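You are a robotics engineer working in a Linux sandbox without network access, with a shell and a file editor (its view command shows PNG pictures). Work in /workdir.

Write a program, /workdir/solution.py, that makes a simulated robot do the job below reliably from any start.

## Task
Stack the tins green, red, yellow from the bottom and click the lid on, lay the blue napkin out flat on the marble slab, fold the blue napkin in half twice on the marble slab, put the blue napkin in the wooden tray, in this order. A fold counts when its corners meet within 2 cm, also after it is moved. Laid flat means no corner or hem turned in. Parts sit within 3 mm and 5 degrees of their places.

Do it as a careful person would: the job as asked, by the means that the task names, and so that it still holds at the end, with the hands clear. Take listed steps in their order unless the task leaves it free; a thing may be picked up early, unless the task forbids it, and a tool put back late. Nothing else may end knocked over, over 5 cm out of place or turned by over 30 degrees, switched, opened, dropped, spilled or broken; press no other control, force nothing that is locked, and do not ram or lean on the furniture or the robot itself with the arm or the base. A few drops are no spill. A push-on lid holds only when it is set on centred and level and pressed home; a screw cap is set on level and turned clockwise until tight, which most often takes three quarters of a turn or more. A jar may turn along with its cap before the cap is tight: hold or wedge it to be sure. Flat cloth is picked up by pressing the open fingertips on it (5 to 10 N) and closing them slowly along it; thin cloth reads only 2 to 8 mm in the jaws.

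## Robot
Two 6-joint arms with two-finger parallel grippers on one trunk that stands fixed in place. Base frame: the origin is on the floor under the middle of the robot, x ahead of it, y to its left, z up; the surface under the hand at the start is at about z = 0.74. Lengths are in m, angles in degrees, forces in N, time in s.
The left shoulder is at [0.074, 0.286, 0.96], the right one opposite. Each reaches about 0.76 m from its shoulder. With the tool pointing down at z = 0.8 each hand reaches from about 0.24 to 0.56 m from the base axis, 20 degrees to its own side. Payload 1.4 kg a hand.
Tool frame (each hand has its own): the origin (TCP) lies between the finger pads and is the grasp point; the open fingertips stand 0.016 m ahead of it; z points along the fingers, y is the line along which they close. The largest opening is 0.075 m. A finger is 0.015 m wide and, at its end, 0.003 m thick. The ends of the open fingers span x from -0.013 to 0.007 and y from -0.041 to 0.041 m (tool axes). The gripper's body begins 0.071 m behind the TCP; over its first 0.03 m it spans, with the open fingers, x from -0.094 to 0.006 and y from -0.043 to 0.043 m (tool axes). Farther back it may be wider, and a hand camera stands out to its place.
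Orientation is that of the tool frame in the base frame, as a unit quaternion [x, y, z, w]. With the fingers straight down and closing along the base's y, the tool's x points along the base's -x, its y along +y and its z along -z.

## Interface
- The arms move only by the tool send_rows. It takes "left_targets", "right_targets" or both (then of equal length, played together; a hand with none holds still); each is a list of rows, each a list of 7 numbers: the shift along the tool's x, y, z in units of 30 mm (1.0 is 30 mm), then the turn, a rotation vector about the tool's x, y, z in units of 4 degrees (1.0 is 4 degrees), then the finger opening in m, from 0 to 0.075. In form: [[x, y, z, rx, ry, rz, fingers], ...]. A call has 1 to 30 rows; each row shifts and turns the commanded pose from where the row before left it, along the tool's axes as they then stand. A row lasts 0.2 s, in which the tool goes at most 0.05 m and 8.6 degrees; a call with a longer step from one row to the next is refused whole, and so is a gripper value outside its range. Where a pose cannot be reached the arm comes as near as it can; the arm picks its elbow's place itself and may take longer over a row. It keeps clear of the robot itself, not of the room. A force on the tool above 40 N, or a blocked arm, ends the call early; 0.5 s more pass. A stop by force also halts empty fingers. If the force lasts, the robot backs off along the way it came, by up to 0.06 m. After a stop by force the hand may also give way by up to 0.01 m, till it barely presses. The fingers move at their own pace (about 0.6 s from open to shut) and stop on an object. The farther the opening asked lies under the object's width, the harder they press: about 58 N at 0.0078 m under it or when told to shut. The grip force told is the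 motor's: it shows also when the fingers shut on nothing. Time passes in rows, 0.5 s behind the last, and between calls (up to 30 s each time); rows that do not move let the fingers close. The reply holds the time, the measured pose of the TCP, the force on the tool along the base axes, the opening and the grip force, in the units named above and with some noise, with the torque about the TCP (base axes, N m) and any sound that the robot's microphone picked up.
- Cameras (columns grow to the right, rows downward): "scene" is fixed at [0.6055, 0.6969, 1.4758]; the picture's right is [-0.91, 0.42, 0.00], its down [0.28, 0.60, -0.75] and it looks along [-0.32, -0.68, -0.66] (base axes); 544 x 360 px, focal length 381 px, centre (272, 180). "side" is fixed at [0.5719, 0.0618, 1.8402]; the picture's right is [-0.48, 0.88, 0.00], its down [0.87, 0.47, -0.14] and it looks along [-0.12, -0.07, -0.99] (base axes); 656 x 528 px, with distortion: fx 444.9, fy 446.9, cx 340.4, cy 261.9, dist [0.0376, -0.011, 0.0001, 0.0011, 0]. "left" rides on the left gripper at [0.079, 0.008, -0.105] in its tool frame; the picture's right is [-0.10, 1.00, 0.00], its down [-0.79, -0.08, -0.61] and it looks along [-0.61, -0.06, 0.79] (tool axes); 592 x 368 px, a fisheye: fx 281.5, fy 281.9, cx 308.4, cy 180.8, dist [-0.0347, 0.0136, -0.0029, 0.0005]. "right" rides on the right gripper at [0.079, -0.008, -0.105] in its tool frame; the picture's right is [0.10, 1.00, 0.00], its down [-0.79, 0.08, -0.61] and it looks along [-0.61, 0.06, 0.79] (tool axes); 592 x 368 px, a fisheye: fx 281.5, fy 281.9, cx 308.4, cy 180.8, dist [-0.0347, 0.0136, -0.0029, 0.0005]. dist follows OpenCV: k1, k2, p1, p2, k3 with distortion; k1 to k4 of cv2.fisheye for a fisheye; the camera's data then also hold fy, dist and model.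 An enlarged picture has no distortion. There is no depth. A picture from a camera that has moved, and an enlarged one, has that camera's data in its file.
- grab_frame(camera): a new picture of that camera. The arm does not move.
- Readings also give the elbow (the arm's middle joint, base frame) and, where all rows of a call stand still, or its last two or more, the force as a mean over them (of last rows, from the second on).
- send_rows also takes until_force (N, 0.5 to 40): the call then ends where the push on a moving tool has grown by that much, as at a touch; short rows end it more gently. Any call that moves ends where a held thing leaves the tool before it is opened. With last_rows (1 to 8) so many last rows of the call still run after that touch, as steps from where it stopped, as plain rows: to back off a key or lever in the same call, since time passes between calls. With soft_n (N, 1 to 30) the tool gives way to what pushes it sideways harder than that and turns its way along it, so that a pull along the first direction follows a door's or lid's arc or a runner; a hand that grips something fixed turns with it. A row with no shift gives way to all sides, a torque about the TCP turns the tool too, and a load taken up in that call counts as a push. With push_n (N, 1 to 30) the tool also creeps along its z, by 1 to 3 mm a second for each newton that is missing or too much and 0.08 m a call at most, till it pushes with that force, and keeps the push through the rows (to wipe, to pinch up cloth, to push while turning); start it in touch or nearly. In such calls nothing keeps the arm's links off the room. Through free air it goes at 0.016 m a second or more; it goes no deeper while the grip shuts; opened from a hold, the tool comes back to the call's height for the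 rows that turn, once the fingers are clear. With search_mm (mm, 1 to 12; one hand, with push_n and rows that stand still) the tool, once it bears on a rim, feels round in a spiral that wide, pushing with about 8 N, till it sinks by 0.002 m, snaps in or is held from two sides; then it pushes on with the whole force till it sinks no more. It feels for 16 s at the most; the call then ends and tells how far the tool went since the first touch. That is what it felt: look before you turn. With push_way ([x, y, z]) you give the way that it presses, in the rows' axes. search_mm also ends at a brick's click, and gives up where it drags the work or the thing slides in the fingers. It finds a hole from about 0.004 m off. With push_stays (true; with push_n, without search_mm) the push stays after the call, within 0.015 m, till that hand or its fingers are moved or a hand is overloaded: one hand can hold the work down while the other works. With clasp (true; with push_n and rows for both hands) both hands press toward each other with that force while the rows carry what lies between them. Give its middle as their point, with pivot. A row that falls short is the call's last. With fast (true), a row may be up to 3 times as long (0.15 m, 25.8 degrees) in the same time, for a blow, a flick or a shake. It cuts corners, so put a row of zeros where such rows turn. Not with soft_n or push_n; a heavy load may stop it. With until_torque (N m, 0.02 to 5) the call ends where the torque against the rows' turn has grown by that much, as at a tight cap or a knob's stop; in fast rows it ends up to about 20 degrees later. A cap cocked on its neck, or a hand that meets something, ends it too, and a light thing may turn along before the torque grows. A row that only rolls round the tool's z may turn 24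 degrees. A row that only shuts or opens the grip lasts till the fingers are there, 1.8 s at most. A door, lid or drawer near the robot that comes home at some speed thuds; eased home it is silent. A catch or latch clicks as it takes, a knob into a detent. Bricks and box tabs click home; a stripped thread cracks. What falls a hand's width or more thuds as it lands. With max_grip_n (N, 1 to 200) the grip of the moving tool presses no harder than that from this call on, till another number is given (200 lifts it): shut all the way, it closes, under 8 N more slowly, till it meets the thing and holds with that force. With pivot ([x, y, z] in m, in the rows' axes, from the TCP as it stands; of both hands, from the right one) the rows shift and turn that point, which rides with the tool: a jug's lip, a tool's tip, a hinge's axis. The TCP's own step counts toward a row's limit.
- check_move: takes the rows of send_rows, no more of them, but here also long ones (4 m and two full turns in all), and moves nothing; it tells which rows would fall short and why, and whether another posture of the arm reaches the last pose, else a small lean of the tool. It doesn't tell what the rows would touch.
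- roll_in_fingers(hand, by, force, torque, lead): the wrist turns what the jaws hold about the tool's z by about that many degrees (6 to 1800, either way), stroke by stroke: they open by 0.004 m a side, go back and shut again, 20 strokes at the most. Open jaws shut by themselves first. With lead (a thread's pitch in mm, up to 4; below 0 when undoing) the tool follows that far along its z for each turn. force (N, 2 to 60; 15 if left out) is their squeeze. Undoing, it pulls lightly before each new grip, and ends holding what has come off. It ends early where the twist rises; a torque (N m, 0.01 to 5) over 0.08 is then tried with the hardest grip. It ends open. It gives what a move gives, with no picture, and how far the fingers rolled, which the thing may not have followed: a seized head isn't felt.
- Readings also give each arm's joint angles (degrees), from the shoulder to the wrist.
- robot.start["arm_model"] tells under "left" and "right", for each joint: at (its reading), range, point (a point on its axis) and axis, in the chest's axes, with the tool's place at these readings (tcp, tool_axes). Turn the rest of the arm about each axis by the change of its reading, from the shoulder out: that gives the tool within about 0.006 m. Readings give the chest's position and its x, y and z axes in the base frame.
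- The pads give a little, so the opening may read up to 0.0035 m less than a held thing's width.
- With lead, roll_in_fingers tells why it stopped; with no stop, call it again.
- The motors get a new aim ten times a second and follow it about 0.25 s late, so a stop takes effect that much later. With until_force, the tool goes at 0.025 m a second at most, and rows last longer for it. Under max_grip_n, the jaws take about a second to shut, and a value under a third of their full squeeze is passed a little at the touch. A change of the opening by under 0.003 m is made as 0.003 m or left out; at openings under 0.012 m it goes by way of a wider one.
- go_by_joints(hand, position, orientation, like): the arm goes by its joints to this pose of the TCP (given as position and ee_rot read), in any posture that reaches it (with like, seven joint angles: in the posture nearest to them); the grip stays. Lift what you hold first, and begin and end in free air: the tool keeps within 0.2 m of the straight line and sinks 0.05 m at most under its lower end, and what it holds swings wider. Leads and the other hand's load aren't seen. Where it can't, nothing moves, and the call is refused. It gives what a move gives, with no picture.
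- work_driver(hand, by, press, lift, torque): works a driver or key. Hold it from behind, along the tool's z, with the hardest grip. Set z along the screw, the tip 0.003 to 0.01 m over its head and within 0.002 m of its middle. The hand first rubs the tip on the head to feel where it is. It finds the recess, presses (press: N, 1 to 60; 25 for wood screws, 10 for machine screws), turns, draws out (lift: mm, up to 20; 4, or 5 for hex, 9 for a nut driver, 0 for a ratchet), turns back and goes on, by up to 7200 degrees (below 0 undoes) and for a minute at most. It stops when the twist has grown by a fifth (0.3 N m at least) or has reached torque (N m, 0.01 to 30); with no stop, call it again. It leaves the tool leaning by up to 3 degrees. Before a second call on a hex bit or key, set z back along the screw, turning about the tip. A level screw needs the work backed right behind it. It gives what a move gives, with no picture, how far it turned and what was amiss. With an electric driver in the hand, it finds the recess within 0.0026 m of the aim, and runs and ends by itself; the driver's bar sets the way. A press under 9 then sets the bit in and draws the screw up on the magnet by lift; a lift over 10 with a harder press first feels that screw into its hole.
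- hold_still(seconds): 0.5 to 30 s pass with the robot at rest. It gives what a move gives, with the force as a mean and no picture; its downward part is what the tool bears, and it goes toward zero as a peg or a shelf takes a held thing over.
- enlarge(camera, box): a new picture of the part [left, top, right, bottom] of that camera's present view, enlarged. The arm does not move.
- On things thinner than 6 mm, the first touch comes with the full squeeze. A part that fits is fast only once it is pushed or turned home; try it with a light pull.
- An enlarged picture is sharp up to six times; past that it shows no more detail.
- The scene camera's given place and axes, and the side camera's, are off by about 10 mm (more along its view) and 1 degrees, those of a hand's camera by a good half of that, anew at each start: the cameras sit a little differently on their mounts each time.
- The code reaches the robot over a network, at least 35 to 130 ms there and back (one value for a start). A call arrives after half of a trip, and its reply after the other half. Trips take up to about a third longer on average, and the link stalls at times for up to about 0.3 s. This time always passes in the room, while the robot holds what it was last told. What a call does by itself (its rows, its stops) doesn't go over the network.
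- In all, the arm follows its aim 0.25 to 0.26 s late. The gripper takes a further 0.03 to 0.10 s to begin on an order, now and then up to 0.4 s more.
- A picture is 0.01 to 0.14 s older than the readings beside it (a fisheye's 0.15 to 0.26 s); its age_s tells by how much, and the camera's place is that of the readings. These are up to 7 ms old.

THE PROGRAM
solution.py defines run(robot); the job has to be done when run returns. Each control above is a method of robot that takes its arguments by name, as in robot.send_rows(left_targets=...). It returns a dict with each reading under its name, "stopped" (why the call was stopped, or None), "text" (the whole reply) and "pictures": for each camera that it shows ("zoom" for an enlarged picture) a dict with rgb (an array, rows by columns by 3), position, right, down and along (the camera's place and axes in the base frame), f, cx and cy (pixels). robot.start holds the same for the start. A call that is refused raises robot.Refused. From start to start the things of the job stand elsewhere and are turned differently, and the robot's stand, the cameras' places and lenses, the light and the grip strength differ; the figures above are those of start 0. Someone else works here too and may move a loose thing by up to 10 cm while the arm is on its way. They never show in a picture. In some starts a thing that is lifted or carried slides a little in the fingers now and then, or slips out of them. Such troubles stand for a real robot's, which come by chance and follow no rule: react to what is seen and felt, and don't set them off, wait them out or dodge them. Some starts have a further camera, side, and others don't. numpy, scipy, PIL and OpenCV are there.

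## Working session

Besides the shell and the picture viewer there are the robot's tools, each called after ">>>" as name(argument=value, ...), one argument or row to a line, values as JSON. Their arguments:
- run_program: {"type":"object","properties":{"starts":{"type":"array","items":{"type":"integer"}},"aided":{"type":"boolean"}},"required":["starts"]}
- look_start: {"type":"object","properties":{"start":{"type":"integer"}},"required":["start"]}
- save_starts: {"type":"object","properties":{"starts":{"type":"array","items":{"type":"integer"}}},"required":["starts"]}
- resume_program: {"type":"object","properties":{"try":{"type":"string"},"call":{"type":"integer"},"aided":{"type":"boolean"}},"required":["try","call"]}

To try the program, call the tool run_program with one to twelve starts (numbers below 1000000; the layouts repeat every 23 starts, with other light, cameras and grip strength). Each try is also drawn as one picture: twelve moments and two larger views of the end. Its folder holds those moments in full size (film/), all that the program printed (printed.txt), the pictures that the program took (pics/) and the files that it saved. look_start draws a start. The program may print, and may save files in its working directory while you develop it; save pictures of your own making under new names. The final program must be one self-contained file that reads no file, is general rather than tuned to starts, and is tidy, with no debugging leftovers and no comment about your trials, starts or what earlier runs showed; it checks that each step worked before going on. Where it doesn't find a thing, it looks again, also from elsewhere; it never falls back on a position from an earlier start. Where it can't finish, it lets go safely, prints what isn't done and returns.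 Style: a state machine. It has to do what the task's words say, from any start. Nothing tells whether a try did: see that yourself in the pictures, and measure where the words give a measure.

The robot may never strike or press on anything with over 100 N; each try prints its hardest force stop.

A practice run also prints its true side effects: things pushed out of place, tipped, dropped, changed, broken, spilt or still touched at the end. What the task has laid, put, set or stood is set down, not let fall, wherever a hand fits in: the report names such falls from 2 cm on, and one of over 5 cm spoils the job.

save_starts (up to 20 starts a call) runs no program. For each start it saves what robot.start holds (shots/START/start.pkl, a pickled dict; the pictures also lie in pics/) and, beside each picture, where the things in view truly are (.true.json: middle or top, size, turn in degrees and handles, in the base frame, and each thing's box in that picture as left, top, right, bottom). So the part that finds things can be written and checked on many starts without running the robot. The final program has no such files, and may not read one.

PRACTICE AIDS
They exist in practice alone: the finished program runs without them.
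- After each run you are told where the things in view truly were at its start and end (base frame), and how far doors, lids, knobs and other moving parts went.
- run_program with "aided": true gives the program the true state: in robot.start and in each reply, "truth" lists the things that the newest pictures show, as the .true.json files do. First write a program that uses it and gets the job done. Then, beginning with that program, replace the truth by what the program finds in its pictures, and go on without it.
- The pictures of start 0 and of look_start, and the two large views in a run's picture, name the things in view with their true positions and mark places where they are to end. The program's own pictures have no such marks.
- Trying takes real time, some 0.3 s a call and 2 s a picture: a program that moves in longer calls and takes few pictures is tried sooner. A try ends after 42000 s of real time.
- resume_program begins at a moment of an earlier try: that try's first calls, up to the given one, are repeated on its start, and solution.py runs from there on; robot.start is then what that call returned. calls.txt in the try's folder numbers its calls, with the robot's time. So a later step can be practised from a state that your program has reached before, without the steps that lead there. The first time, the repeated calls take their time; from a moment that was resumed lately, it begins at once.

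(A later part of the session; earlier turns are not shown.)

```bash
cd /workdir && cat src/e_cloth.py
```

```text
# ---------------------------------------------------------------- handling cloth

@dataclass
class Bite:
    """A pinch at the cloth's edge: the point on the edge, the direction into the cloth, and how much that direction matters."""
    edge: np.ndarray
    inward: np.ndarray
    keenness: float = 3.0
    depth: float = 0.028
    dip: float = np.radians(2)
    later: callable = lambda poses, yaws: 0

    @classmethod
    def astride(cls, point, across, width, keenness=30.0):
        """A pinch with both fingertips on the cloth, which raises a ridge through a point."""
        return cls(point - (width / 2 - 0.01) * across, across, keenness, width - 0.01, 0.0)

    @property
    def width(self):
        return self.depth + 0.01

    @property
    def middle(self):
        return self.edge + (self.depth - self.width / 2) * self.inward


def drape(start, end, curve=1.25):
    """Points from a high start to a low end along which hanging cloth is laid out without slack."""
    heights = np.linspace(1, 0, 7)[:, None]
    return end + level(start - end) * heights ** curve + (start - end) * UP * heights


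def flap_pose(tip, onward, side, slant, angle):
    """The pose of a hand, its camera to one side, that took cloth at a slant to the onward direction and has turned it over by an angle."""
    upright = hand_pose(tip, bearing(onward) + side * np.pi / 2, np.clip(slant, -1, 1), bearing(onward) + np.pi / 2)
    return pose(turn((angle - np.pi / 2)[..., None] * np.cross(UP, onward)) @ upright[..., :3, :3], tip)


class ClothHands:
    """Pinching cloth up, carrying it and letting it go, with one hand or both."""

    def __init__(self, rig):
        self.rig = rig
        self.holders, self.misses = [], 0

    # ------------------------------------------------------------ planning

    def pinch_options(self, arm, bite, other_balls):
        """The cheapest hand poses for a bite, the outer fingertip a little the lower, and their costs."""
        rolls, tilts = np.radians(combinations(np.arange(-112.5, 113, 7.5), np.arange(-42, 46, 6)))
        yaws = arm.outward(bite.middle) + rolls + wrap(bearing(bite.inward) - arm.outward(bite.middle), np.radians(7.5))
        fingertips = bite.middle + np.array([-1, 1])[:, None, None] * bite.width / 2 * heading(yaws + np.pi / 2)
        surfaces = self.rig.on_surface(np.concatenate([fingertips + offset for offset in ring(0, 0.012, 4)]))[..., 2]
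        lowest_edge = np.clip(0.05 * tilts, -0.008, 0.006)[:, None] * AHEAD
        middles = at_height(fingertips.mean(0), surfaces.max(0) + bite.width / 2 * np.sin(bite.dip))
        poses = hand_pose(middles, yaws, tilts) @ pose(np.eye(3), -lowest_edge)
        poses[:, :3, :3] = turn(bite.dip * np.cross(bite.inward, UP)) @ poses[:, :3, :3]
        askew = wrap(yaws + np.pi / 2 - bearing(bite.inward), np.pi)
        costs = (sum(self.rig.strain(arm, shifted(poses, lift * UP), 0.04, other_balls=other_balls) for lift in (0, 0.035))
                 + bite.keenness * askew ** 2 + bite.later(poses, yaws) + tilts ** 2 + 0.02 * rolls ** 2 + 200 * np.ptp(surfaces, axis=0))
        cheapest = np.argsort(costs)[:100]
        return poses[cheapest], costs[cheapest]

    def plan_pinches(self, bites):
        """A pose for each hand's bite, and their cost."""
        other_balls = NO_ARM if len(bites) == 2 else None
        poses, costs = zip(*(self.pinch_options(arm, bite, other_balls) for arm, bite in bites.items()))
        total = costs[0]
        if len(bites) == 2:
            first, second = (arm.balls(arm.solve(options)[0], 0.04) for arm, options in zip(bites, poses))
            apart = arms_apart(first[:, None], second)
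            total = costs[0][:, None] + costs[1] + np.where(apart > 0.012, np.maximum(1 - apart / 0.04, 0), np.inf)
        picks = np.unravel_index(total.argmin(), total.shape)
        return {arm: options[pick] for arm, options, pick in zip(bites, poses, picks)}, total.min()

    @staticmethod
    def overturn(arm, goal, twist):
        """The cost of pinching so that the wrist is overturned once it has made a twist on its way to a goal."""
        return lambda poses, yaws: 3 * np.maximum(np.abs(yaws + twist - arm.outward(goal)) - 1.85, 0) ** 2

    def stiff_carry(self, arm, way, turned):
        """The cost of pinching so that the hand, once turned, cannot keep its attitude along a way."""
        return lambda poses, yaws: 3 * np.minimum(self.rig.strain(arm, pose(turned @ poses[:, :3, :3], way[:, None]), 0.025, (), NO_ARM), 2).mean(0)

    def nearest_route(self, arm, wishes, other_balls=None, rigour=5):
        """Hand poses at the wished places; where reach and room demand it they lean about the held edge, or else wring it."""
        steps = np.array([-75, -58, -42, -28, -16, -7, 0, 7, 16, 28, 42, 58, 75])
        rolls, slants, leans = np.radians(combinations(steps[1:-1], steps, np.arange(-78, 79, 13)))
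        closing = wishes[:, None, :3, 1]
        turns = yawed(rolls) @ turn(leans[:, None] * unit(np.cross(UP, closing))) @ turn(slants[:, None] * closing)
        options = pose(turns @ wishes[:, None, :3, :3], wishes[:, None, :3, 3])
        late = 8 * np.linspace(0, 1, len(wishes))[:, None] ** 8
        costs = (0.5 + late) * leans ** 2 + (rigour + late) * (rolls ** 2 + slants ** 2) + 100 * (arm.chain.solve(options)[1] < 0)
        kept = np.arange(len(wishes))[:, None], np.argsort(costs)[:, :600]
        costs = costs[kept] + 3 * self.rig.strain(arm, options[kept], 0.025, other_balls=other_balls)
        return self.rig.cheapest_route(arm, options[kept], costs, arm.pose)

    def nearest_routes(self, wishes, rigour):
        """The same for all holding hands, which keep clear of each other."""
        plans = []
        for order in itertools.permutations(wishes):
            routes, total, balls = {}, 0.0, None if len(wishes) == 1 else NO_ARM
            for arm in order:
                routes[arm], cost = self.nearest_route(arm, wishes[arm], balls, rigour)
                total, balls = total + cost, arm.balls(arm.solve(routes[arm])[0], 0.025)[:, None]
            plans.append((routes, total))
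        routes, total = min(plans, key=lambda plan: plan[1])
        if np.isinf(total):
            raise Setback("no free way for the napkin")
        return routes

    def plan_carry(self, ways, twist, lean, rigour):
        """Routes through each hand's points; the hands turn by twist and end leaning into the last leg."""
        ways = {arm: np.array([arm.tip, *way]) for arm, way in ways.items()}
        legs = np.diff(list(ways.values()), axis=1)
        counts = np.ceil(norm(legs).max(0) / 0.044).astype(int)
        shares = np.linspace(0, 1, counts.sum() + 1)[1:]
        lean_axis = np.cross(UP, unit(level(legs[:, -1].sum(0))))
        turns = turn(lean * shares[:, None] ** 2 * lean_axis) @ yawed(twist * np.minimum(2 * shares, 1))
        wishes = {arm: pose(turns @ arm.pose[:3, :3],
                            np.concatenate([np.linspace(a, b, n + 1)[1:] for a, b, n in zip(way, way[1:], counts)]))
                  for arm, way in ways.items()}
        return self.nearest_routes(wishes, rigour)

    # ------------------------------------------------------------ doing

    @staticmethod
    def holds_cloth(arm):
        return 0.0008 < arm.opening < 0.02

    def check_hold(self, arms):
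        if not all(map(self.holds_cloth, arms)):
            raise Setback("the napkin slipped from the fingers")

    def touch(self, bites, force):
        """Presses each hand's fingertips on the cloth at its bite."""
        rig = self.rig
        for other in map(rig.other, reversed(bites)):
            if other not in self.holders:
                rig.rest(other)
        poses, cost = self.plan_pinches(bites)
        if np.isinf(cost):
            raise Setback("the napkin cannot be reached there")
        for arm, target in poses.items():
            rig.travel(arm, shifted(target, 0.035 * UP - 0.025 * target[:3, 2]), bites[arm].width)
        over = {arm: shifted(target, 0.007 * UP) for arm, target in poses.items()}
        rig.follow({arm: [shifted(target, 0.025 * UP), target] for arm, target in over.items()}, 0.015)
        rig.settle(over, 0.0012, 3)
        rig.press(dict.fromkeys(bites, -force * UP), 2, 0.006)

    def pinch(self, bites):
        """Shuts the fingertips slowly along the cloth, the inner ones staying put; after a miss they press harder."""
        rig = self.rig
        self.touch(bites, 6 + 2 * (self.misses % 3))
        self.holders += bites
        rig.press({arm: 1.5 * bite.inward for arm, bite in bites.items()}, 1)
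        shut = np.r_[np.linspace(0, 0.65, 7)[1:], 1]
        try:
            rig.send({arm: arm.shifted_aims(shut[:, None] * bite.width / 2 * bite.inward) for arm, bite in bites.items()},
                     {arm: (1 - shut) * bite.width for arm, bite in bites.items()})
        except Setback:
            rig.set_jaws(dict.fromkeys(bites, 0.0))
        self.misses = 0 if all(map(self.holds_cloth, bites)) else self.misses + 1
        if self.misses:
            self.release(bites)
            raise Setback("the cloth did not come up between the fingers")

    def gather(self, bites, force, lift=0.0):
        """Raises a ridge between the fingertips and shuts them on it, lifted by so much; a ridge that bunches is spread again."""
        rig = self.rig
        self.touch(bites, force)
        pressed = {arm: [arm.aim] * 5 for arm in bites}
        openings = {arm: bite.width * np.linspace(1, 0.3, 6) for arm, bite in bites.items()}
        self.holders += bites
        rig.send(pressed, {arm: openings[arm][1:] for arm in bites})
        if lift:
            rig.send({arm: [arm.solve(shifted(arm.pose, lift * UP))[0]] * 2 for arm in bites})
        rig.set_jaws(dict.fromkeys(bites, 0.0))
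        if not all(self.holds_cloth(arm) and arm.opening < 0.0066 for arm in bites):
            self.holders = []
            rig.set_jaws({arm: openings[arm][-1] for arm in bites})
            rig.send(pressed, {arm: openings[arm][-2::-1] for arm in bites})
            self.withdraw(bites)
            raise Setback("the cloth did not come up in a clean ridge")

    def scoop(self, arm, corner, legs, goal):
        """Takes a corner that overhangs the slab by its faces, so that it can be turned over ahead onto a goal; returns the grip's slant."""
        rig, gape = self.rig, 0.03
        depth = min(0.015, 0.72 * (rig.slab.beyond(corner) - 0.003))
        sides, slants = combinations([-1, 1], np.radians(np.arange(20, 71, 5)))
        pointings = bearing(legs[0]) + slants
        grips = hand_pose(corner + PP['bite'] * legs.sum(0) + 0.005 * UP, pointings + sides * np.pi / 2, np.radians(62), pointings)
        unders = pose(grips[:, :3, :3], at_height(corner + depth * legs.sum(0), rig.table)) @ pose(np.eye(3), -gape / 2 * sides[:, None] * LEFT)
        readies = shifted(unders, 0.003 * UP - 0.035 * heading(pointings))
        ends = flap_pose(goal + 0.015 * UP, AHEAD, sides, slants, np.radians(np.arange(70, 121, 5))[:, None])
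        rig.rest(rig.other(arm))
        costs = (rig.strain(arm, shifted(np.array([unders, readies]), 0.04 * UP), gape).sum(0)
                 - 0.3 * (arm.solve(ends)[1] > 4).sum(0) + 1.2 * np.abs(slants - 0.8))
        if np.isinf(costs.min()):
            raise Setback("the napkin's corner cannot be reached there")
        best = costs.argmin()
        ready, under, grip = readies[best], unders[best], grips[best]
        rig.travel(arm, shifted(ready, 0.05 * UP), gape)
        rig.follow({arm: [shifted(ready, 0.01 * UP), ready]}, 0.015)
        rig.settle({arm: ready}, 0.0012, 3)
        rig.send({arm: arm.pushing(blend(shifted(ready, -0.004 * UP), under, np.linspace(0, 1, 13)), -2.5 * UP)})
        log('NOTE under', sides[best], np.degrees(slants[best]).round(), costs.min().round(1), mm(rig.slab.beyond(corner)), mm(arm.tip - under[:3, 3]), arm.force); close_up(rig, arm)
        self.holders.append(arm)
        rig.send({arm: [arm.solve(grip)[0]] * 2}, {arm: gape * np.array([0.7, 0.45])})
        rig.settle({arm: grip}, 0.0012, 3)
        rig.set_jaws({arm: 0.0})
        log('NOTE in hand', mm(sorted(apply(inverse(arm.pose), truec(rig)), key=norm)[:2]), arm.opening, mm(arm.tip - corner)); close_up(rig, arm)
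        if not 0.0014 < arm.opening < 0.0066:
            self.release([arm])
            raise Setback("the fingers did not catch both layers")
        return slants[best]

    def sweep(self, arm, spot, outward):
        """Pins the cloth at a spot with one fingertip while the other, a little higher, brushes outward over it."""
        bite = Bite(spot, -outward, 10.0, 0.004, np.radians(-2))
        openings = np.linspace(bite.width, JAW_OPEN, 10)[1:]
        self.touch({arm: bite}, 4)
        self.rig.send({arm: arm.shifted_aims(0.6 * (openings - bite.width)[:, None] * outward)}, {arm: openings})
        self.withdraw([arm])

    def carry(self, ways, twist=0.0, lean=0.0, pace=0.03, rigour=5):
        """Takes the holding hands through their points, pausing at the top."""
        routes = self.plan_carry(ways, twist, lean, rigour)
        heights = np.mean(list(routes.values()), axis=0)[:, 2, 3]
        stops = sorted({0, 1 + heights.argmax(), len(heights)})
        for first, last in zip(stops, stops[1:]):
            self.rig.follow({arm: route[first:last] for arm, route in routes.items()}, pace)
            self.check_hold(ways)

    def turn_over(self, origins, slants, onward, pace, stations):
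        """Takes an end, which each hand took at a slant to the onward direction, through stations: how far onward
        and up from each hand's origin, and by how many degrees it is turned over."""
        steps, angles = np.array(stations)[:, :2] @ [onward, UP], np.radians(stations)[:, 2]
        sides = {arm: -np.sign(arm.pose[:3, 1] @ yawed(slant) @ onward) for arm, slant in slants.items()}
        routes = self.nearest_routes({arm: flap_pose(origins[arm] + steps, onward, sides[arm], slants[arm], angles) for arm in sides}, 10)
        self.rig.follow(routes, pace)
        self.check_hold(routes)

    def release(self, arms):
        """Opens the jaws and draws the fingers out backwards."""
        rig, arms = self.rig, list(arms)
        self.holders = [arm for arm in self.holders if arm not in arms]
        rig.set_jaws(dict.fromkeys(arms, 0.025))
        self.withdraw(arms)

    def withdraw(self, arms):
        steps = np.array([[0, 0.002], [0.012, 0.002], [0.024, 0.002], [0.035, 0.004], [0.04, 0.015], [0.04, 0.035]])
        self.rig.follow({arm: self.nearest_route(arm, shifted(arm.pose, steps @ [-arm.pose[:3, 2], UP]))[0]
                         for arm in arms}, 0.014)

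    def plan_slide(self, arm, start, goal, twist, facing, leads):
        """The cost of sliding cloth with an arm, that arm, and its hand's poses."""
        rig, best_lead = self.rig, leads[0]
        yaws, tilts, leads = combinations(facing + np.radians(np.arange(0, 360, 15)), np.radians(np.arange(-40, 41, 10)), leads)
        shares = np.linspace(0, 1, int(max(norm(goal - start) / 0.014, abs(twist) / 0.08)) + 4)[:, None]
        chords = shares * np.sinc(shares * twist / 2 / np.pi) / np.sinc(twist / 2 / np.pi)
        middles = start + chords[..., None] * (yawed((shares - 1) * twist / 2) @ (goal - start))
        tips = middles + leads[:, None] * heading(facing + shares * twist)
        floor = rig.on_surface(goal)[2]
        poses = hand_pose(at_height(tips, floor + 0.006), yaws + shares * twist, tilts)
        stations = poses[np.linspace(0, len(poses) - 1, 5).astype(int)]
        costs = (sum(rig.strain(arm, shifted(stations, lift * UP), JAW_OPEN, (), NO_ARM).sum(0) for lift in (0, 0.035))
                 + 2 * wrap(yaws - facing, np.pi) ** 2 + tilts ** 2 + 30 * np.abs(leads - best_lead)
                 + 10 * (rig.on_surface(tips + ring(0, 0.015, 4)[:, None, None])[..., 2] != floor).any(1).mean(0))
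        return costs.min(), arm, poses[:, costs.argmin()]

    def slide(self, start, goal, twist, facing, leads, force=6):
        """Moves flat cloth like a sheet, its middle from start to goal, under open fingertips that face a bearing.

        They press at one of the leads ahead of its middle, the first if they can.
        """
        rig = self.rig
        cost, arm, poses = min((self.plan_slide(arm, start, goal, twist, facing, leads) for arm in rig.arms), key=lambda plan: plan[0])
        if np.isinf(cost):
            raise Setback("the napkin cannot be slid there")
        rig.rest(rig.other(arm))
        rig.travel(arm, shifted(poses[0], 0.035 * UP))
        rig.go(arm, poses[0], 0.015)
        rig.settle({arm: poses[0]}, 0.0015, 2)
        rig.press({arm: -force * UP}, 3)
        track, touched = arm.pushing(poses, -force * UP), arm.tip
        rig.send({arm: track[1:] - track[0] + arm.aim})
        lag = level(poses[-1, :3, 3] - poses[0, :3, 3] + touched - arm.tip)
        rig.swing({arm: arm.aim + arm.pushing(shifted(poses[-1], lag), -force * UP) - track[-1]}, 0.012)
        rig.swing({arm: arm.solve(shifted(arm.pose, 0.002 * UP))[0]}, 0.015)
        rig.go(arm, shifted(poses[-1], 0.035 * UP), 0.015)
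```

```bash
cd /workdir && sed -n 52,190p src/c_rig.py
```

```text
    def _bend(self, angles, errors):
        """True minus read joint angles."""
        hand = self.chain.forward(angles) @ np.array([-0.04, 0, -0.12, 1])
        return errors[:6] + (self.SAG + errors[6:12]) * self.chain.torques(angles, hand[..., :3], -10 * UP)

    def _stand(self, errors):
        """How the whole arm is displaced; the readings are about right in the home posture."""
        home = self.chain.forward(self.chain.home + self._bend(self.chain.home, errors))
        return shifted(small_pose(errors[18:]), self.chain.tool[:3, 3]) @ pose(np.eye(3), -home[:3, 3])

    def true_pose(self, angles, errors=None, play=None):
        errors = self.errors if errors is None else errors
        bent = angles + self._bend(angles, errors) + (self.play if play is None else play)
        return self._stand(errors) @ self.chain.forward(bent)

    def camera_in_hand(self, errors=None):
        errors = self.errors if errors is None else errors
        return self.mount @ small_pose(errors[12:18])

    def solve(self, target):
        """The joint readings at which the hand truly has a pose, and the degrees of room there."""
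        angles, room = self.chain.solve(inverse(self._stand(self.errors)) @ target)
        angles = angles - self._bend(angles, self.errors) - self.play
        return angles, np.minimum(self.chain.solve(self.chain.forward(angles))[1], room + 2)

    @property
    def pose(self):
        return self.true_pose(self.angles)

    @property
    def tip(self):
        return self.pose[:3, 3]

    def shifted_aims(self, shifts):
        return self.solve(shifted(self.true_pose(self.aim), shifts))[0]

    def pushing(self, targets, force):
        """The aims with which the soft joints exert a force at the fingertips in these poses."""
        angles = self.solve(targets)[0]
        return angles + self.chain.torques(angles, targets[..., :3, 3], force) / JOINT_STIFFNESS

    def rows(self, track, openings):
        """The rows for send_rows that lead through a list of joint aims."""
        poses = self.chain.forward(track) @ pose(np.eye(3), -TIP_AHEAD * UP)
        steps = inverse(poses[:-1]) @ poses[1:]
        return np.c_[steps[:, :3, 3] / 0.03, np.degrees(rotvec_of(steps[:, :3, :3])) / 4, np.broadcast_to(openings, len(steps))]

    def outward(self, point):
        return bearing(point - self.chain.foot)

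    def distance(self, point):
        return norm(level(point - self.chain.foot))

    def balls(self, angles, opening=None):
        """The middles of balls with ARM_RADII that wrap the arm, from the fingertips to the shoulder."""
        points, axes = self.chain.joints(angles)
        shoulder, elbow, knuckle, wrist = np.moveaxis(points[..., 1:5, :], -2, 0)
        motor = wrist - 0.06 * self.chain.signs[4] * axes[..., 4, :]
        limbs = np.stack([motor, wrist, *np.linspace(knuckle, elbow, 4), *np.linspace(elbow, shoulder, 4)[1:]], -2)
        hand = HAND_BALLS[:, :3] + HAND_BALLS[:, 3:4] * [0, self.opening if opening is None else opening, 0]
        return np.concatenate([apply(self.true_pose(angles), hand), limbs], -2)


class Rig:
    """Both arms with their cameras, and what they have to keep clear of."""

    def __init__(self, robot):
        self.robot = robot
        self.arms = self.left, self.right = [Arm(name, robot.start) for name in HANDS]
        self.slab, self.tray = None, None
        self.posts = {"mast": (2 * UP, 0.04)}
        self.sounds = ""
        self.random = np.random.default_rng(0)

    def other(self, arm):
        return self.right if arm is self.left else self.left

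    def nearer(self, point):
        return min(self.arms, key=lambda arm: arm.distance(point))

    @property
    def table(self):
        return TABLE_HEIGHT if self.slab is None else self.slab.centre[2] - SLAB_THICKNESS

    def on_surface(self, points):
        heights = SLAB_THICKNESS * (self.slab.beyond(level(points)) < 0)
        if self.tray is not None:
            beyond = self.tray.beyond(level(points))
            heights = np.select([beyond < -TRAY_WALL, beyond < 0], [TRAY_FLOOR, TRAY_HEIGHT], heights)
        return at_height(points, self.table + heights)

    # ------------------------------------------------------------ keeping clear

    def clearance(self, arm, angles, opening=JAW_OPEN, ignore=(), other_balls=None):
        """The least distance of the arm from the table, the robot and the upright things in posts."""
        balls, other = arm.balls(angles, opening), self.other(arm)
        others = other.balls(other.angles) if other_balls is None else other_balls
        hand, both_radii = slice(len(HAND_BALLS)), ARM_RADII[:, None] + ARM_RADII
        past_trunk = np.where(LEFT, np.abs(balls), balls) - np.abs(arm.chain.foot) - [0.11, 0.12, -0.05]
        gaps = [(balls[..., 4:, 2] - ARM_RADII[4:]).min(-1) - self.table - TRAY_HEIGHT + 0.004,
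                arms_apart(balls, others),
                (norm(balls[..., hand, None, :] - balls[..., None, -3:, :]) - both_radii[hand, -3:]).min((-1, -2)) - 0.015,
                (norm(np.maximum(past_trunk, 0)) - ARM_RADII)[..., :-3].min(-1)]
        for name, (top, radius) in self.posts.items():
            if name not in ignore:
                beside, above = norm(level(balls - top)) - radius, balls[..., 2] - top[2]
                gaps.append((np.hypot(np.maximum(beside, 0), np.maximum(above, 0)) - ARM_RADII).min(-1))
        return np.min(gaps, axis=0)

    def strain(self, arm, targets, opening, ignore=(), other_balls=None):
        """A cost for poses: small in easy reach, infinite out of reach or too close to something."""
        angles, room = arm.solve(targets)
        clear = self.clearance(arm, angles, opening, ignore, other_balls)
        cost = np.maximum(12 - room, 0) / 12 + np.maximum(0.025 - clear, 0) / 0.025
        return np.where((room > 2) & (clear > 0.004), cost, np.inf)

    @staticmethod
    def cheapest_route(arm, options, costs, start):
        """Picks one pose from each row of options so that costs and joint travel are least; returns poses and cost."""
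        totals, previous, choices = np.zeros(1), arm.solve(start)[0][None], []
        for angles, cost in zip(arm.solve(options)[0], costs):
            ways = totals + 10 * cdist(angles, previous, "sqeuclidean")
            totals, previous = ways.min(1) + cost, angles
            choices.append(ways.argmin(1))
        picks = [totals.argmin()]
        for choice in choices[:0:-1]:
            picks.insert(0, choice[picks[0]])
        return options[np.arange(len(options)), picks], totals.min()

    # ------------------------------------------------------------ moving

    def note(self, reply):
        for arm in self.arms:
            arm.read(reply)
        self.sounds += " ".join(line for line in reply["text"].splitlines() if line.startswith("heard"))

    def wait(self, seconds=0.5):
        self.note(self.robot.hold_still(seconds=seconds))
```

```bash
cd /workdir && cat src/e_napkin.py
```

```text
def within_reach(middle, sides, reach):
    """Draws a point between the hands towards the robot till neither hand is farther than reach from its arm's foot."""
    limits = [arm.chain.foot[0] + np.sqrt(reach ** 2 - (middle + side - arm.chain.foot)[1] ** 2) for arm, side in sides.items()]
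    return np.r_[min(middle[0], *limits), middle[1:]]


class Napkin:
    """The napkin: how it lies, and how it is spread, folded and put away."""

    def __init__(self, rig):
        self.rig, self.hands = rig, ClothHands(rig)
        self.cloth, self.swatches = None, []
        self.spine = -AHEAD

    @property
    def bench(self):
        """The near middle of the place, in reach of both arms, where the napkin is spread."""
        x, y, z = self.rig.slab.centre
        return np.array([max(x - 0.13, 0.29), y - 0.12, z])

    def lane(self):
        """Where the middle of the doubled napkin belongs: easy to lay out and to fold again."""
        x, y, z = self.rig.slab.centre
        return np.array([np.clip(0.385, x - 0.09, x + 0.02), y, z])

    # ------------------------------------------------------------ looking

    def ground(self, centre, reach):
        """A plan of the surface that cloth would lie on; it bridges the step round the slab."""
        plan, slab = Plan(centre, reach, 0.001), self.rig.slab
        bridge = slab.centre[2] - np.maximum(slab.beyond(plan.points) - 0.02, 0) / 3
        plan.points[..., 2] = np.maximum(self.rig.on_surface(plan.points)[..., 2], bridge)
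        return plan

    def observe(self, centre, radius=0.21):
        """Looks with a free hand till all of the napkin has been seen, but for the end that the right hand may hold."""
        rig, holders, views = self.rig, self.hands.holders, []
        arm = rig.left if holders else rig.nearer(centre)
        if not holders:
            rig.rest(rig.other(arm))
        hidden = disc(centre, radius)
        while len(hidden) > 3 and len(views) < 4:
            views.append(rig.go_look(arm, rig.on_surface(np.r_[hidden, ring(centre, radius)])))
            for top, width in (post for name, post in rig.posts.items() if name == "lid"):
                views[-1].cover(np.r_[ring(top, width + 0.004), ring(rig.on_surface(top), width + 0.004)])
            self.cloth = Cloth(self.ground(centre, 0.3), views)
            centre, hidden = self.cloth.centre, self.cloth.hidden
            if holders:
                hidden = hidden[hidden[:, 1] > self.cloth.outline[:, 1].max() - 0.15]

    def search(self):
        """Finds the napkin where it was last seen, or else round the slab."""
        slab = self.rig.slab.centre
        zones = [slab + [0.1, -0.32, 0], slab, self.bench + 0.2 * AHEAD, slab + [0.1, 0.3, 0], slab + [0, -0.55, 0]]
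        for zone in zones if self.cloth is None else [self.cloth.centre, *zones]:
            with contextlib.suppress(Setback):
                return self.observe(zone)
        raise Setback("the napkin is nowhere in sight")

    def locate_tray(self):
        """Finds the tray where it was last seen, or else round the slab."""
        rig = self.rig
        zones = [rig.slab.centre + [x, y, 0] for x, y in ((0.1, 0.32), (0.2, 0.3), (0, 0.36), (0.1, -0.32))]
        for zone in zones if rig.tray is None else [rig.tray.centre, *zones]:
            zone = at_height(zone, rig.table + TRAY_HEIGHT)
            for _ in range(2):
                view = rig.go_look(rig.nearer(zone), disc(zone, 0.19))
                score, tray = find_tray(view, zone)
                if score > 0.55 and view.shows(tray.outline(4)).mean() > 0.8:
                    rig.tray = tray
                    return
                zone = tray.centre if score > 0.3 else zone
        raise Setback("the wooden tray is not in sight")

    def shows_near_hem(self):
        right, left = self.cloth.near_hem()
        return 0.26 < norm(left - right) < 0.335 and self.cloth.share > 0.45

    def has_shape(self, depth, width, slack):
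        """Whether the napkin is a rectangle of these measures, with no hem or corner in by more than a slack."""
        corners = self.cloth.corners
        sides = np.roll(corners, -1, 0) - corners
        border = (corners + np.linspace(0, 1, 12)[:, None, None] * sides).reshape(-1, 3)
        lacks = [depth, width] * 2 - norm(sides)
        return lacks.min() > -0.03 and max(lacks.max(), self.cloth.gaps(border).max()) < slack

    def is_nearly_flat(self):
        return self.cloth.share > 0.85 and self.has_shape(NAPKIN_SIDE, NAPKIN_SIDE, 0.07)

    def is_flat(self):
        return self.has_shape(0.307, 0.307, 0.011) and self.cloth.share > 0.995

    def is_halved(self):
        return self.has_shape(0.154, 0.311, 0.025) or self.has_shape(0.311, 0.154, 0.025)

    def lies_at(self, place):
        """Whether the napkin is wholly on the slab, and about at a place."""
        return self.rig.slab.beyond(self.cloth.outline).max() < 0.004 and norm(level(self.cloth.centre - place)) < 0.05

    def is_quartered(self):
        return self.has_shape(0.154, 0.154, 0.025)

    def is_folded(self):
        return self.is_halved() or self.is_quartered()

    def is_in_tray(self):
        return self.rig.tray.beyond(self.cloth.outline).max() < 0

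    # ------------------------------------------------------------ spreading

    def best_bite(self, arm, costs, keenness):
        """The bite at the point of the outline where these costs and those of the pinch are least."""
        cloth = self.cloth
        costs = costs + 30 * np.maximum(arm.distance(cloth.outline) - 0.6, 0)
        options = [(costs[i], Bite(cloth.outline[i], cloth.inward[i], keenness)) for i in np.argsort(costs)[:80:4]]
        return min(options, key=lambda option: option[0] + self.hands.plan_pinches({arm: option[1]})[1])[1]

    def corner_bite(self, arm):
        """A bite on a hem beside what looks most like a free corner."""
        cloth = self.cloth
        merits = 3 * cloth.cornerness + 8 * norm(cloth.outline - cloth.centre)
        tips = merits == ndimage.maximum_filter1d(merits, 21, mode="wrap")
        merits = merits[tips] + self.rig.random.normal(0, 0.3, tips.sum())
        costs = (50 * np.abs(cdist(cloth.outline, cloth.outline[tips]) - 0.03) - merits).min(1)
        return self.best_bite(arm, costs - cloth.hemness, 0.7)

    def take_corner(self, arm):
        """Takes hold near a corner; of a folded napkin it takes the top layer alone, so that the folds fall open."""
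        if self.is_folded():
            corner, legs = self.folded[0], legs_of(self.folded)[0]
            point = corner + self.rig.random.uniform(0.036, 0.044) * legs.sum(0)
            self.hands.gather({arm: Bite.astride(point, legs[0], 0.042, 3.0)}, 6, 0.009)
        else:
            self.hands.pinch({arm: self.corner_bite(arm)})

    def is_in_reach(self):
        return self.rig.right.distance(self.folded[0] if self.is_folded() else self.cloth.outline).min() < 0.62

    def fetch(self):
        """Brings the napkin into the right arm's reach."""
        arm = self.rig.left
        self.rig.rest(self.rig.right)
        self.take_corner(arm)
        self.hands.carry({arm: [arm.tip + 0.15 * UP, self.rig.slab.centre + 0.36 * UP, self.bench + [0.08, 0, 0.04]]})
        self.hands.release([arm])

    def draw_out(self):
        """Lets the napkin hang from the right hand and drags it out to the right, so that a corner trails."""
        rig, arm, slab = self.rig, self.rig.right, self.rig.slab.centre
        start = np.array([self.bench[0] + 0.06, min(slab[1] + 0.13, 0.19), slab[2] + 0.42])
        end = rig.on_surface(start - 0.52 * LEFT) + 0.03 * UP
        rig.rest(rig.left)
        self.take_corner(arm)
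        self.hands.carry({arm: [arm.tip + 0.15 * UP, at_height((arm.tip + start) / 2, start[2] - 0.01), *drape(start, end)]})
        self.observe(end + 0.31 * LEFT, 0.15)

    def stretch(self):
        """Takes a hem well up from the trailing corner with the left hand and lays the napkin away, folded askew."""
        rig, cloth = self.rig, self.cloth
        spokes = norm(cloth.outline - cloth.outline[norm(cloth.outline - rig.right.tip).argmax()])
        self.hands.pinch({rig.left: self.best_bite(rig.left, 25 * np.abs(spokes - 0.13) - 1.5 * cloth.hemness, 1.0)})
        span = norm(rig.left.tip - rig.right.tip) + 0.02
        sides = {rig.left: span / 2 * LEFT, rig.right: -span / 2 * LEFT}
        end = within_reach(self.bench + 0.28 * AHEAD + 0.04 * UP, sides, 0.7)
        way = drape(self.bench + 0.27 * UP, end)
        self.hands.carry({arm: [arm.tip + 0.12 * UP, *way + side] for arm, side in sides.items()})
        self.hands.release(sides)
        self.observe(end + [-0.1, 0.04, 0], 0.23)

    def put_down(self):
        """Lowers whatever the hands still hold onto the bench and lets go."""
        hands = self.hands
        hands.holders = [arm for arm in hands.holders if hands.holds_cloth(arm)]
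        if hands.holders:
            try:
                middle = np.mean([arm.tip for arm in hands.holders], axis=0)
                if middle[2] > self.bench[2] + 0.07:
                    for arm in set(self.rig.arms) - set(hands.holders):
                        self.rig.rest(arm)
                    hands.carry({arm: [arm.tip - middle + self.bench + [0.12, 0, 0.04]] for arm in hands.holders})
            finally:
                hands.release(hands.holders)

    # ------------------------------------------------------------ laying flat

    def take_near_hem(self, goal):
        """Pinches the near hem with both hands; returns their offsets from its middle once it runs across, and the twist to that."""
        rig = self.rig
        right, left = self.cloth.near_hem()
        along = unit(level(left - right))
        inward, twist = np.cross(along, UP), np.pi / 2 - bearing(along)
        plans = []
        for insets in itertools.product((0.038, 0.052, 0.066), repeat=2):
            bites = {rig.left: Bite(left - insets[0] * along, inward), rig.right: Bite(right + insets[1] * along, inward)}
            sides = {arm: (bite.edge - (left + right) / 2) @ along * LEFT for arm, bite in bites.items()}
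            for arm, side in sides.items():
                bites[arm].later = self.hands.overturn(arm, goal + side, twist)
            plans.append((self.hands.plan_pinches(bites)[1] + 20 * sum(insets), bites, sides))
        _, bites, sides = min(plans, key=lambda plan: plan[0])
        self.hands.pinch(bites)
        return sides, twist

    def lay_flat(self):
        """Lets the napkin hang by its near hem beyond the slab and draws it out towards the robot."""
        slab = self.rig.slab.centre
        end = slab - (NAPKIN_SIDE / 2 - 0.03) * AHEAD + 0.028 * UP
        taut = (NAPKIN_SIDE + 0.015) / norm(np.subtract(*self.cloth.near_hem()))
        sides, twist = self.take_near_hem(end)
        top = within_reach(slab + 0.26 * AHEAD + 0.31 * UP, sides, 0.74)
        way = np.array([top, *drape(top - 0.05 * UP, end + 0.03 * AHEAD), end])
        self.hands.carry({arm: [arm.tip + 0.14 * UP, *way + taut * side] for arm, side in sides.items()}, twist, 0.9, 0.04)
        self.hands.release(sides)
        self.observe(slab, 0.23)

    def skew_to(self, square):
        """The least twist that sets the napkin's sides along those of a square."""
        near_right, far_right, far_left, near_left = self.cloth.corners
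        return wrap(square.yaw - bearing(far_right + far_left - near_right - near_left), np.pi / 2)

    def slide_to(self, place, twist, force=6):
        middle = self.cloth.corners.mean(0)
        self.hands.slide(middle, place, twist, bearing(place - middle), np.array([0.02, 0, 0.05, -0.05]) * self.cloth.share, force)
        self.spine = yawed(twist) @ self.spine
        self.observe(place, norm(self.cloth.corners - middle).max() + 0.015)

    def worst_flaw(self):
        """Where the napkin falls shortest of its square: that spot of the outline, the side's outward direction, and by how much."""
        cloth = self.cloth
        sides = np.roll(cloth.box, -1, 0) - cloth.box
        border = cloth.box[:, None] + np.linspace(0.02, 0.98, 25)[:, None] * sides[:, None]
        gaps = cloth.gaps(border.reshape(-1, 3)).reshape(4, -1) + np.maximum(0.305 - np.roll(norm(sides), 1), 0)[:, None]
        side = (gaps.max(1) + 2 * gaps.mean(1) + self.rig.random.normal([0, 0.002, -0.004, 0], 0.002)).argmax()
        spot = cloth.outline[norm(cloth.outline - border[side, gaps[side].argmax()]).argmin()]
        return spot, unit(np.cross(sides[side], UP)), gaps[side].max()

    def scrape(self):
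        """Slides the worst side off a free edge of the slab and back, so that the edge turns out what is tucked under."""
        slab, (_, side, gap) = self.rig.slab, self.worst_flaw()
        outward = max(slab.outward([0, 2, 3]), key=lambda way: way @ (side + 0.3 * AHEAD))
        twist = wrap(bearing(outward) - bearing(side))
        beyond = slab.centre + min(0.065 + max(1.7 * gap, 0.04), 0.17) * outward - 0.025 * abs(twist) * LEFT
        self.hands.slide(self.cloth.corners.mean(0), beyond, twist, bearing(side), [0, 0.05, -0.05, 0.1, -0.1])
        self.hands.slide(beyond, slab.centre, 0.0, bearing(slab.centre - beyond), [0.1, 0.05, 0, -0.05, -0.1])
        self.observe(slab.centre, 0.23)

    def sweep(self):
        """Brushes outward over the worst flaw, to turn out what lies folded on top."""
        spot, _, gap = self.worst_flaw()
        inward = unit(self.cloth.inward[norm(self.cloth.outline - spot) < 0.015].sum(0))
        self.hands.sweep(self.rig.nearer(spot), spot + min(gap + 0.025, 0.055) * inward, -inward)
        self.observe(self.cloth.centre, 0.23)

    # ------------------------------------------------------------ folding

    def find_corner(self, swatch, corner, legs):
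        """Looks down on a corner of the outline; returns where the top layer has the corner that a swatch shows, and how well that fits."""
        rig, guess = self.rig, corner + 0.004 * UP
        arm = rig.nearer(guess)
        rig.rest(rig.other(arm))
        view = rig.go_look(arm, disc(guess + 0.02 * legs.sum(0), 0.08))
        found, fit = swatch.find([view], guess + 0.005 * legs.sum(0), legs, 15, 0)
        return at_height(found if fit > 0.5 else guess, corner[2])

    def fold_once(self):
        """Lifts the napkin by its middle line and lays the hanging halves out together; returns by how much their corners miss."""
        rig, hands, corners = self.rig, self.hands, self.cloth.corners
        self.swatches = [Swatch(self.cloth.views, *corner) for corner in zip(corners, legs_of(corners))]
        middle, along = corners.mean(0), unit(corners[2:].sum(0) - corners[:2].sum(0))
        sides = {rig.left: 0.139 * LEFT, rig.right: -0.139 * LEFT}
        top = self.lane + [0.19, 0, 0.16]
        rise = np.array([at_height(0.6 * middle + 0.4 * top, top[2] - 0.01), top])
        descent = np.r_[drape(top - 0.02 * UP, self.lane + [-0.055, 0, 0.015], 1.1), [self.lane + [-0.06, 0, 0.013]]]
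        hands.gather({arm: Bite.astride(middle + 0.97 * side[1] * along, np.cross(along, UP), 0.042) for arm, side in sides.items()}, 7)
        hands.carry({arm: [arm.tip + 0.05 * UP, *rise + side] for arm, side in sides.items()}, np.pi / 2 - bearing(along))
        hands.carry({arm: descent + side for arm, side in sides.items()}, 0.0, 0.6)
        hands.release(sides)
        self.spine = -AHEAD
        self.observe(self.lane, 0.2)
        corners = self.cloth.corners
        return max(norm(self.find_corner(self.swatches[i], corners[i], legs_of(corners)[i]) - corners[i]) for i in (1, 2))

    @property
    def folded(self):
        """The folded napkin's corners on the slab's level, anticlockwise, ending with those of its last fold."""
        corners = at_height(self.cloth.corners, self.rig.slab.centre[2])
        return np.roll(corners, -np.argmax(unit(np.roll(corners, -1, 0) - corners) @ np.cross(self.spine, UP)), 0)

    def overhangs(self):
        """Whether the doubled napkin's near corners stick out from the slab enough for a grip, and too little to droop."""
        near, far = self.folded[:2]
        return 0.016 < self.rig.slab.beyond(near) < 0.026 and abs(bearing(far - near) - 0.5) < 0.2

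    def slide_out(self):
        """Turns the doubled napkin askew, and slides it till its near corners overhang the slab's right edge."""
        slab, corners = self.rig.slab, self.folded
        twist = slab.yaw + np.radians(30) - bearing(corners[1] - corners[0])
        goal = slab.centre + np.array([max(0.36 - slab.centre[0], -0.1), slab.side / 2 + 0.024]) @ slab.outward([0, 3])
        self.slide_to(goal - yawed(twist) @ (corners[0] - corners.mean(0)), twist)

    def see_lower_corner(self, guess):
        """Looks from the left hand, past the lifted end, at the far right corner; returns it and its legs."""
        middle = guess + [0.06, 0.06, 0]
        cloth = Cloth(self.ground(middle, 0.12), [self.rig.look(self.rig.left, disc(middle, 0.2))])
        front = cloth.outline[:, 0] > cloth.outline[:, 0].max() - 0.04
        corner = max(cloth.outline[front], key=lambda point: point @ (AHEAD - LEFT))
        start, end = fit_line(cloth.outline[front & (cloth.inward[:, 0] < -0.8)], corner, corner + 0.12 * LEFT)
        legs = unit([np.cross(UP, end - start), end - start])
        return cloth.sharpen(corner, legs), legs

    def fold_twice(self):
        """Turns the near end over onto the far one, held at its corners and at its crease; returns by how much the corners miss."""
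        rig, hands, slab = self.rig, self.hands, self.rig.slab
        near, far, _, crease_end = corners = self.folded
        (onward, leftward), _, _, (crease, _) = legs_of(corners)
        goal = np.r_[max(PP['x'], slab.centre[0]), slab.centre[1] - 0.125, slab.centre[2]]
        slants = {rig.right: hands.scoop(rig.right, near, legs_of(corners)[0], goal), rig.left: -PP['slant']}
        inward = yawed(slants[rig.left]) @ crease
        hands.pinch({rig.left: Bite(crease_end + PP['a'] * crease - PP['b'] * leftward - PP['d'] * inward, inward, 20.0, PP['d'],
                                    np.radians((3, 1.5, 4.5)[hands.misses % 3]), hands.overturn(rig.left, goal + 0.14 * LEFT, 1.0))})
        holds = {arm: level(arm.tip - near) @ np.linalg.pinv([onward, leftward]) for arm in rig.arms}
        log('NOTE holds', mm(list(holds.values()))); close_up(rig, rig.left)
        hands.turn_over({arm: goal + [0, hold[1], 0] for arm, hold in holds.items()}, slants, AHEAD, 0.025,
                        [[-0.18, 0.04, 50], [-0.19, 0.09, 60], [-0.19, 0.13, 70], [-0.19, 0.175, 80],
                         [-0.15, 0.17, 90], [-0.115, 0.15, 100], [-0.09, 0.125, 110], [-0.07, 0.1, 115]])
        corner, legs = self.see_lower_corner(goal)
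        log('NOTE lower', mm(corner - goal), mm(sorted(truec(rig) - corner, key=norm)[:2]), np.degrees(bearing(legs)).round()); fixed('scene', corner + [-0.1, 0.07, 0.05], 0.14, 'hang')
        hands.turn_over({arm: corner + hold @ legs for arm, hold in holds.items()}, slants, -legs[0], 0.015,
                        [[-0.06, 0.08, 120], [-0.04, 0.05, 120], [-0.022, 0.028, 120], [-0.008, PP['z'], 120]])
        fixed('scene', corner + [-0.06, 0.07, 0], 0.11, 'down'); log('NOTE down', mm(truec(rig) - corner), 'tips', mm(rig.right.tip - corner), mm(rig.left.tip - corner), desc(rig.right.pose)); checkpoint(JOB[0])
        hands.release(rig.arms)
        self.spine = legs[0]
        self.observe(corner + NAPKIN_SIDE / 4 * legs.sum(0), 0.13)
        return norm(self.find_corner(self.swatches[0], self.folded[0], legs_of(self.folded)[0]) - [corner, self.folded[0]]).max()

    # ------------------------------------------------------------ putting away

    @property
    def trayward(self):
        """The direction along the tray's sides that leads from the slab into it."""
        return max(self.rig.tray.outward(np.arange(4)), key=lambda out: out @ (self.rig.tray.centre - self.rig.slab.centre))

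    def line_up(self):
        """Slides the packet to where the slab lies straight before the tray, and turns its last fold that way."""
        slab, tray, corners = self.rig.slab, self.rig.tray, self.folded
        twist = wrap(bearing(self.trayward) - bearing(corners[2:].mean(0) - corners.mean(0)))
        place = tray.centre - (self.trayward @ (tray.centre - slab.centre) - 0.06) * self.trayward
        self.slide_to(slab.centre + np.clip(level(place - slab.centre), -0.11, 0.11), twist, 10)

    def put_away(self):
        """Pinches the packet across its last fold and draws it over the rim, that fold first."""
        rig, tray = self.rig, self.rig.tray
        arm, corners, onward = rig.nearer(tray.centre), self.folded, self.trayward
        edge = corners[2:].mean(0)
        spoke = edge - corners.mean(0)
        twist = wrap(bearing(onward) - bearing(spoke))
        end = at_height(tray.centre + (norm(spoke) - 0.008) * onward, rig.table + TRAY_FLOOR + 0.01)
        way = end + np.array([[-0.26, 0.025], [-0.2, 0.045], [-0.14, 0.055], [-0.09, 0.05], [-0.045, 0.035], [0, 0]]) @ [onward, UP]
        way = way[(way - edge) @ onward >= min((end - edge) @ onward, 0)]
        bite = Bite(edge, -unit(spoke), 20.0, 0.022 + 0.003 * (self.hands.misses % 3), np.radians(8),
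                    self.hands.stiff_carry(arm, way, yawed(twist)))
        self.hands.pinch({arm: bite})
        self.hands.carry({arm: [arm.tip + 0.02 * UP + 0.01 * onward, *way]}, twist, 0.0, 0.015, 100)
        self.hands.release([arm])
        self.observe(tray.centre, 0.16)
```

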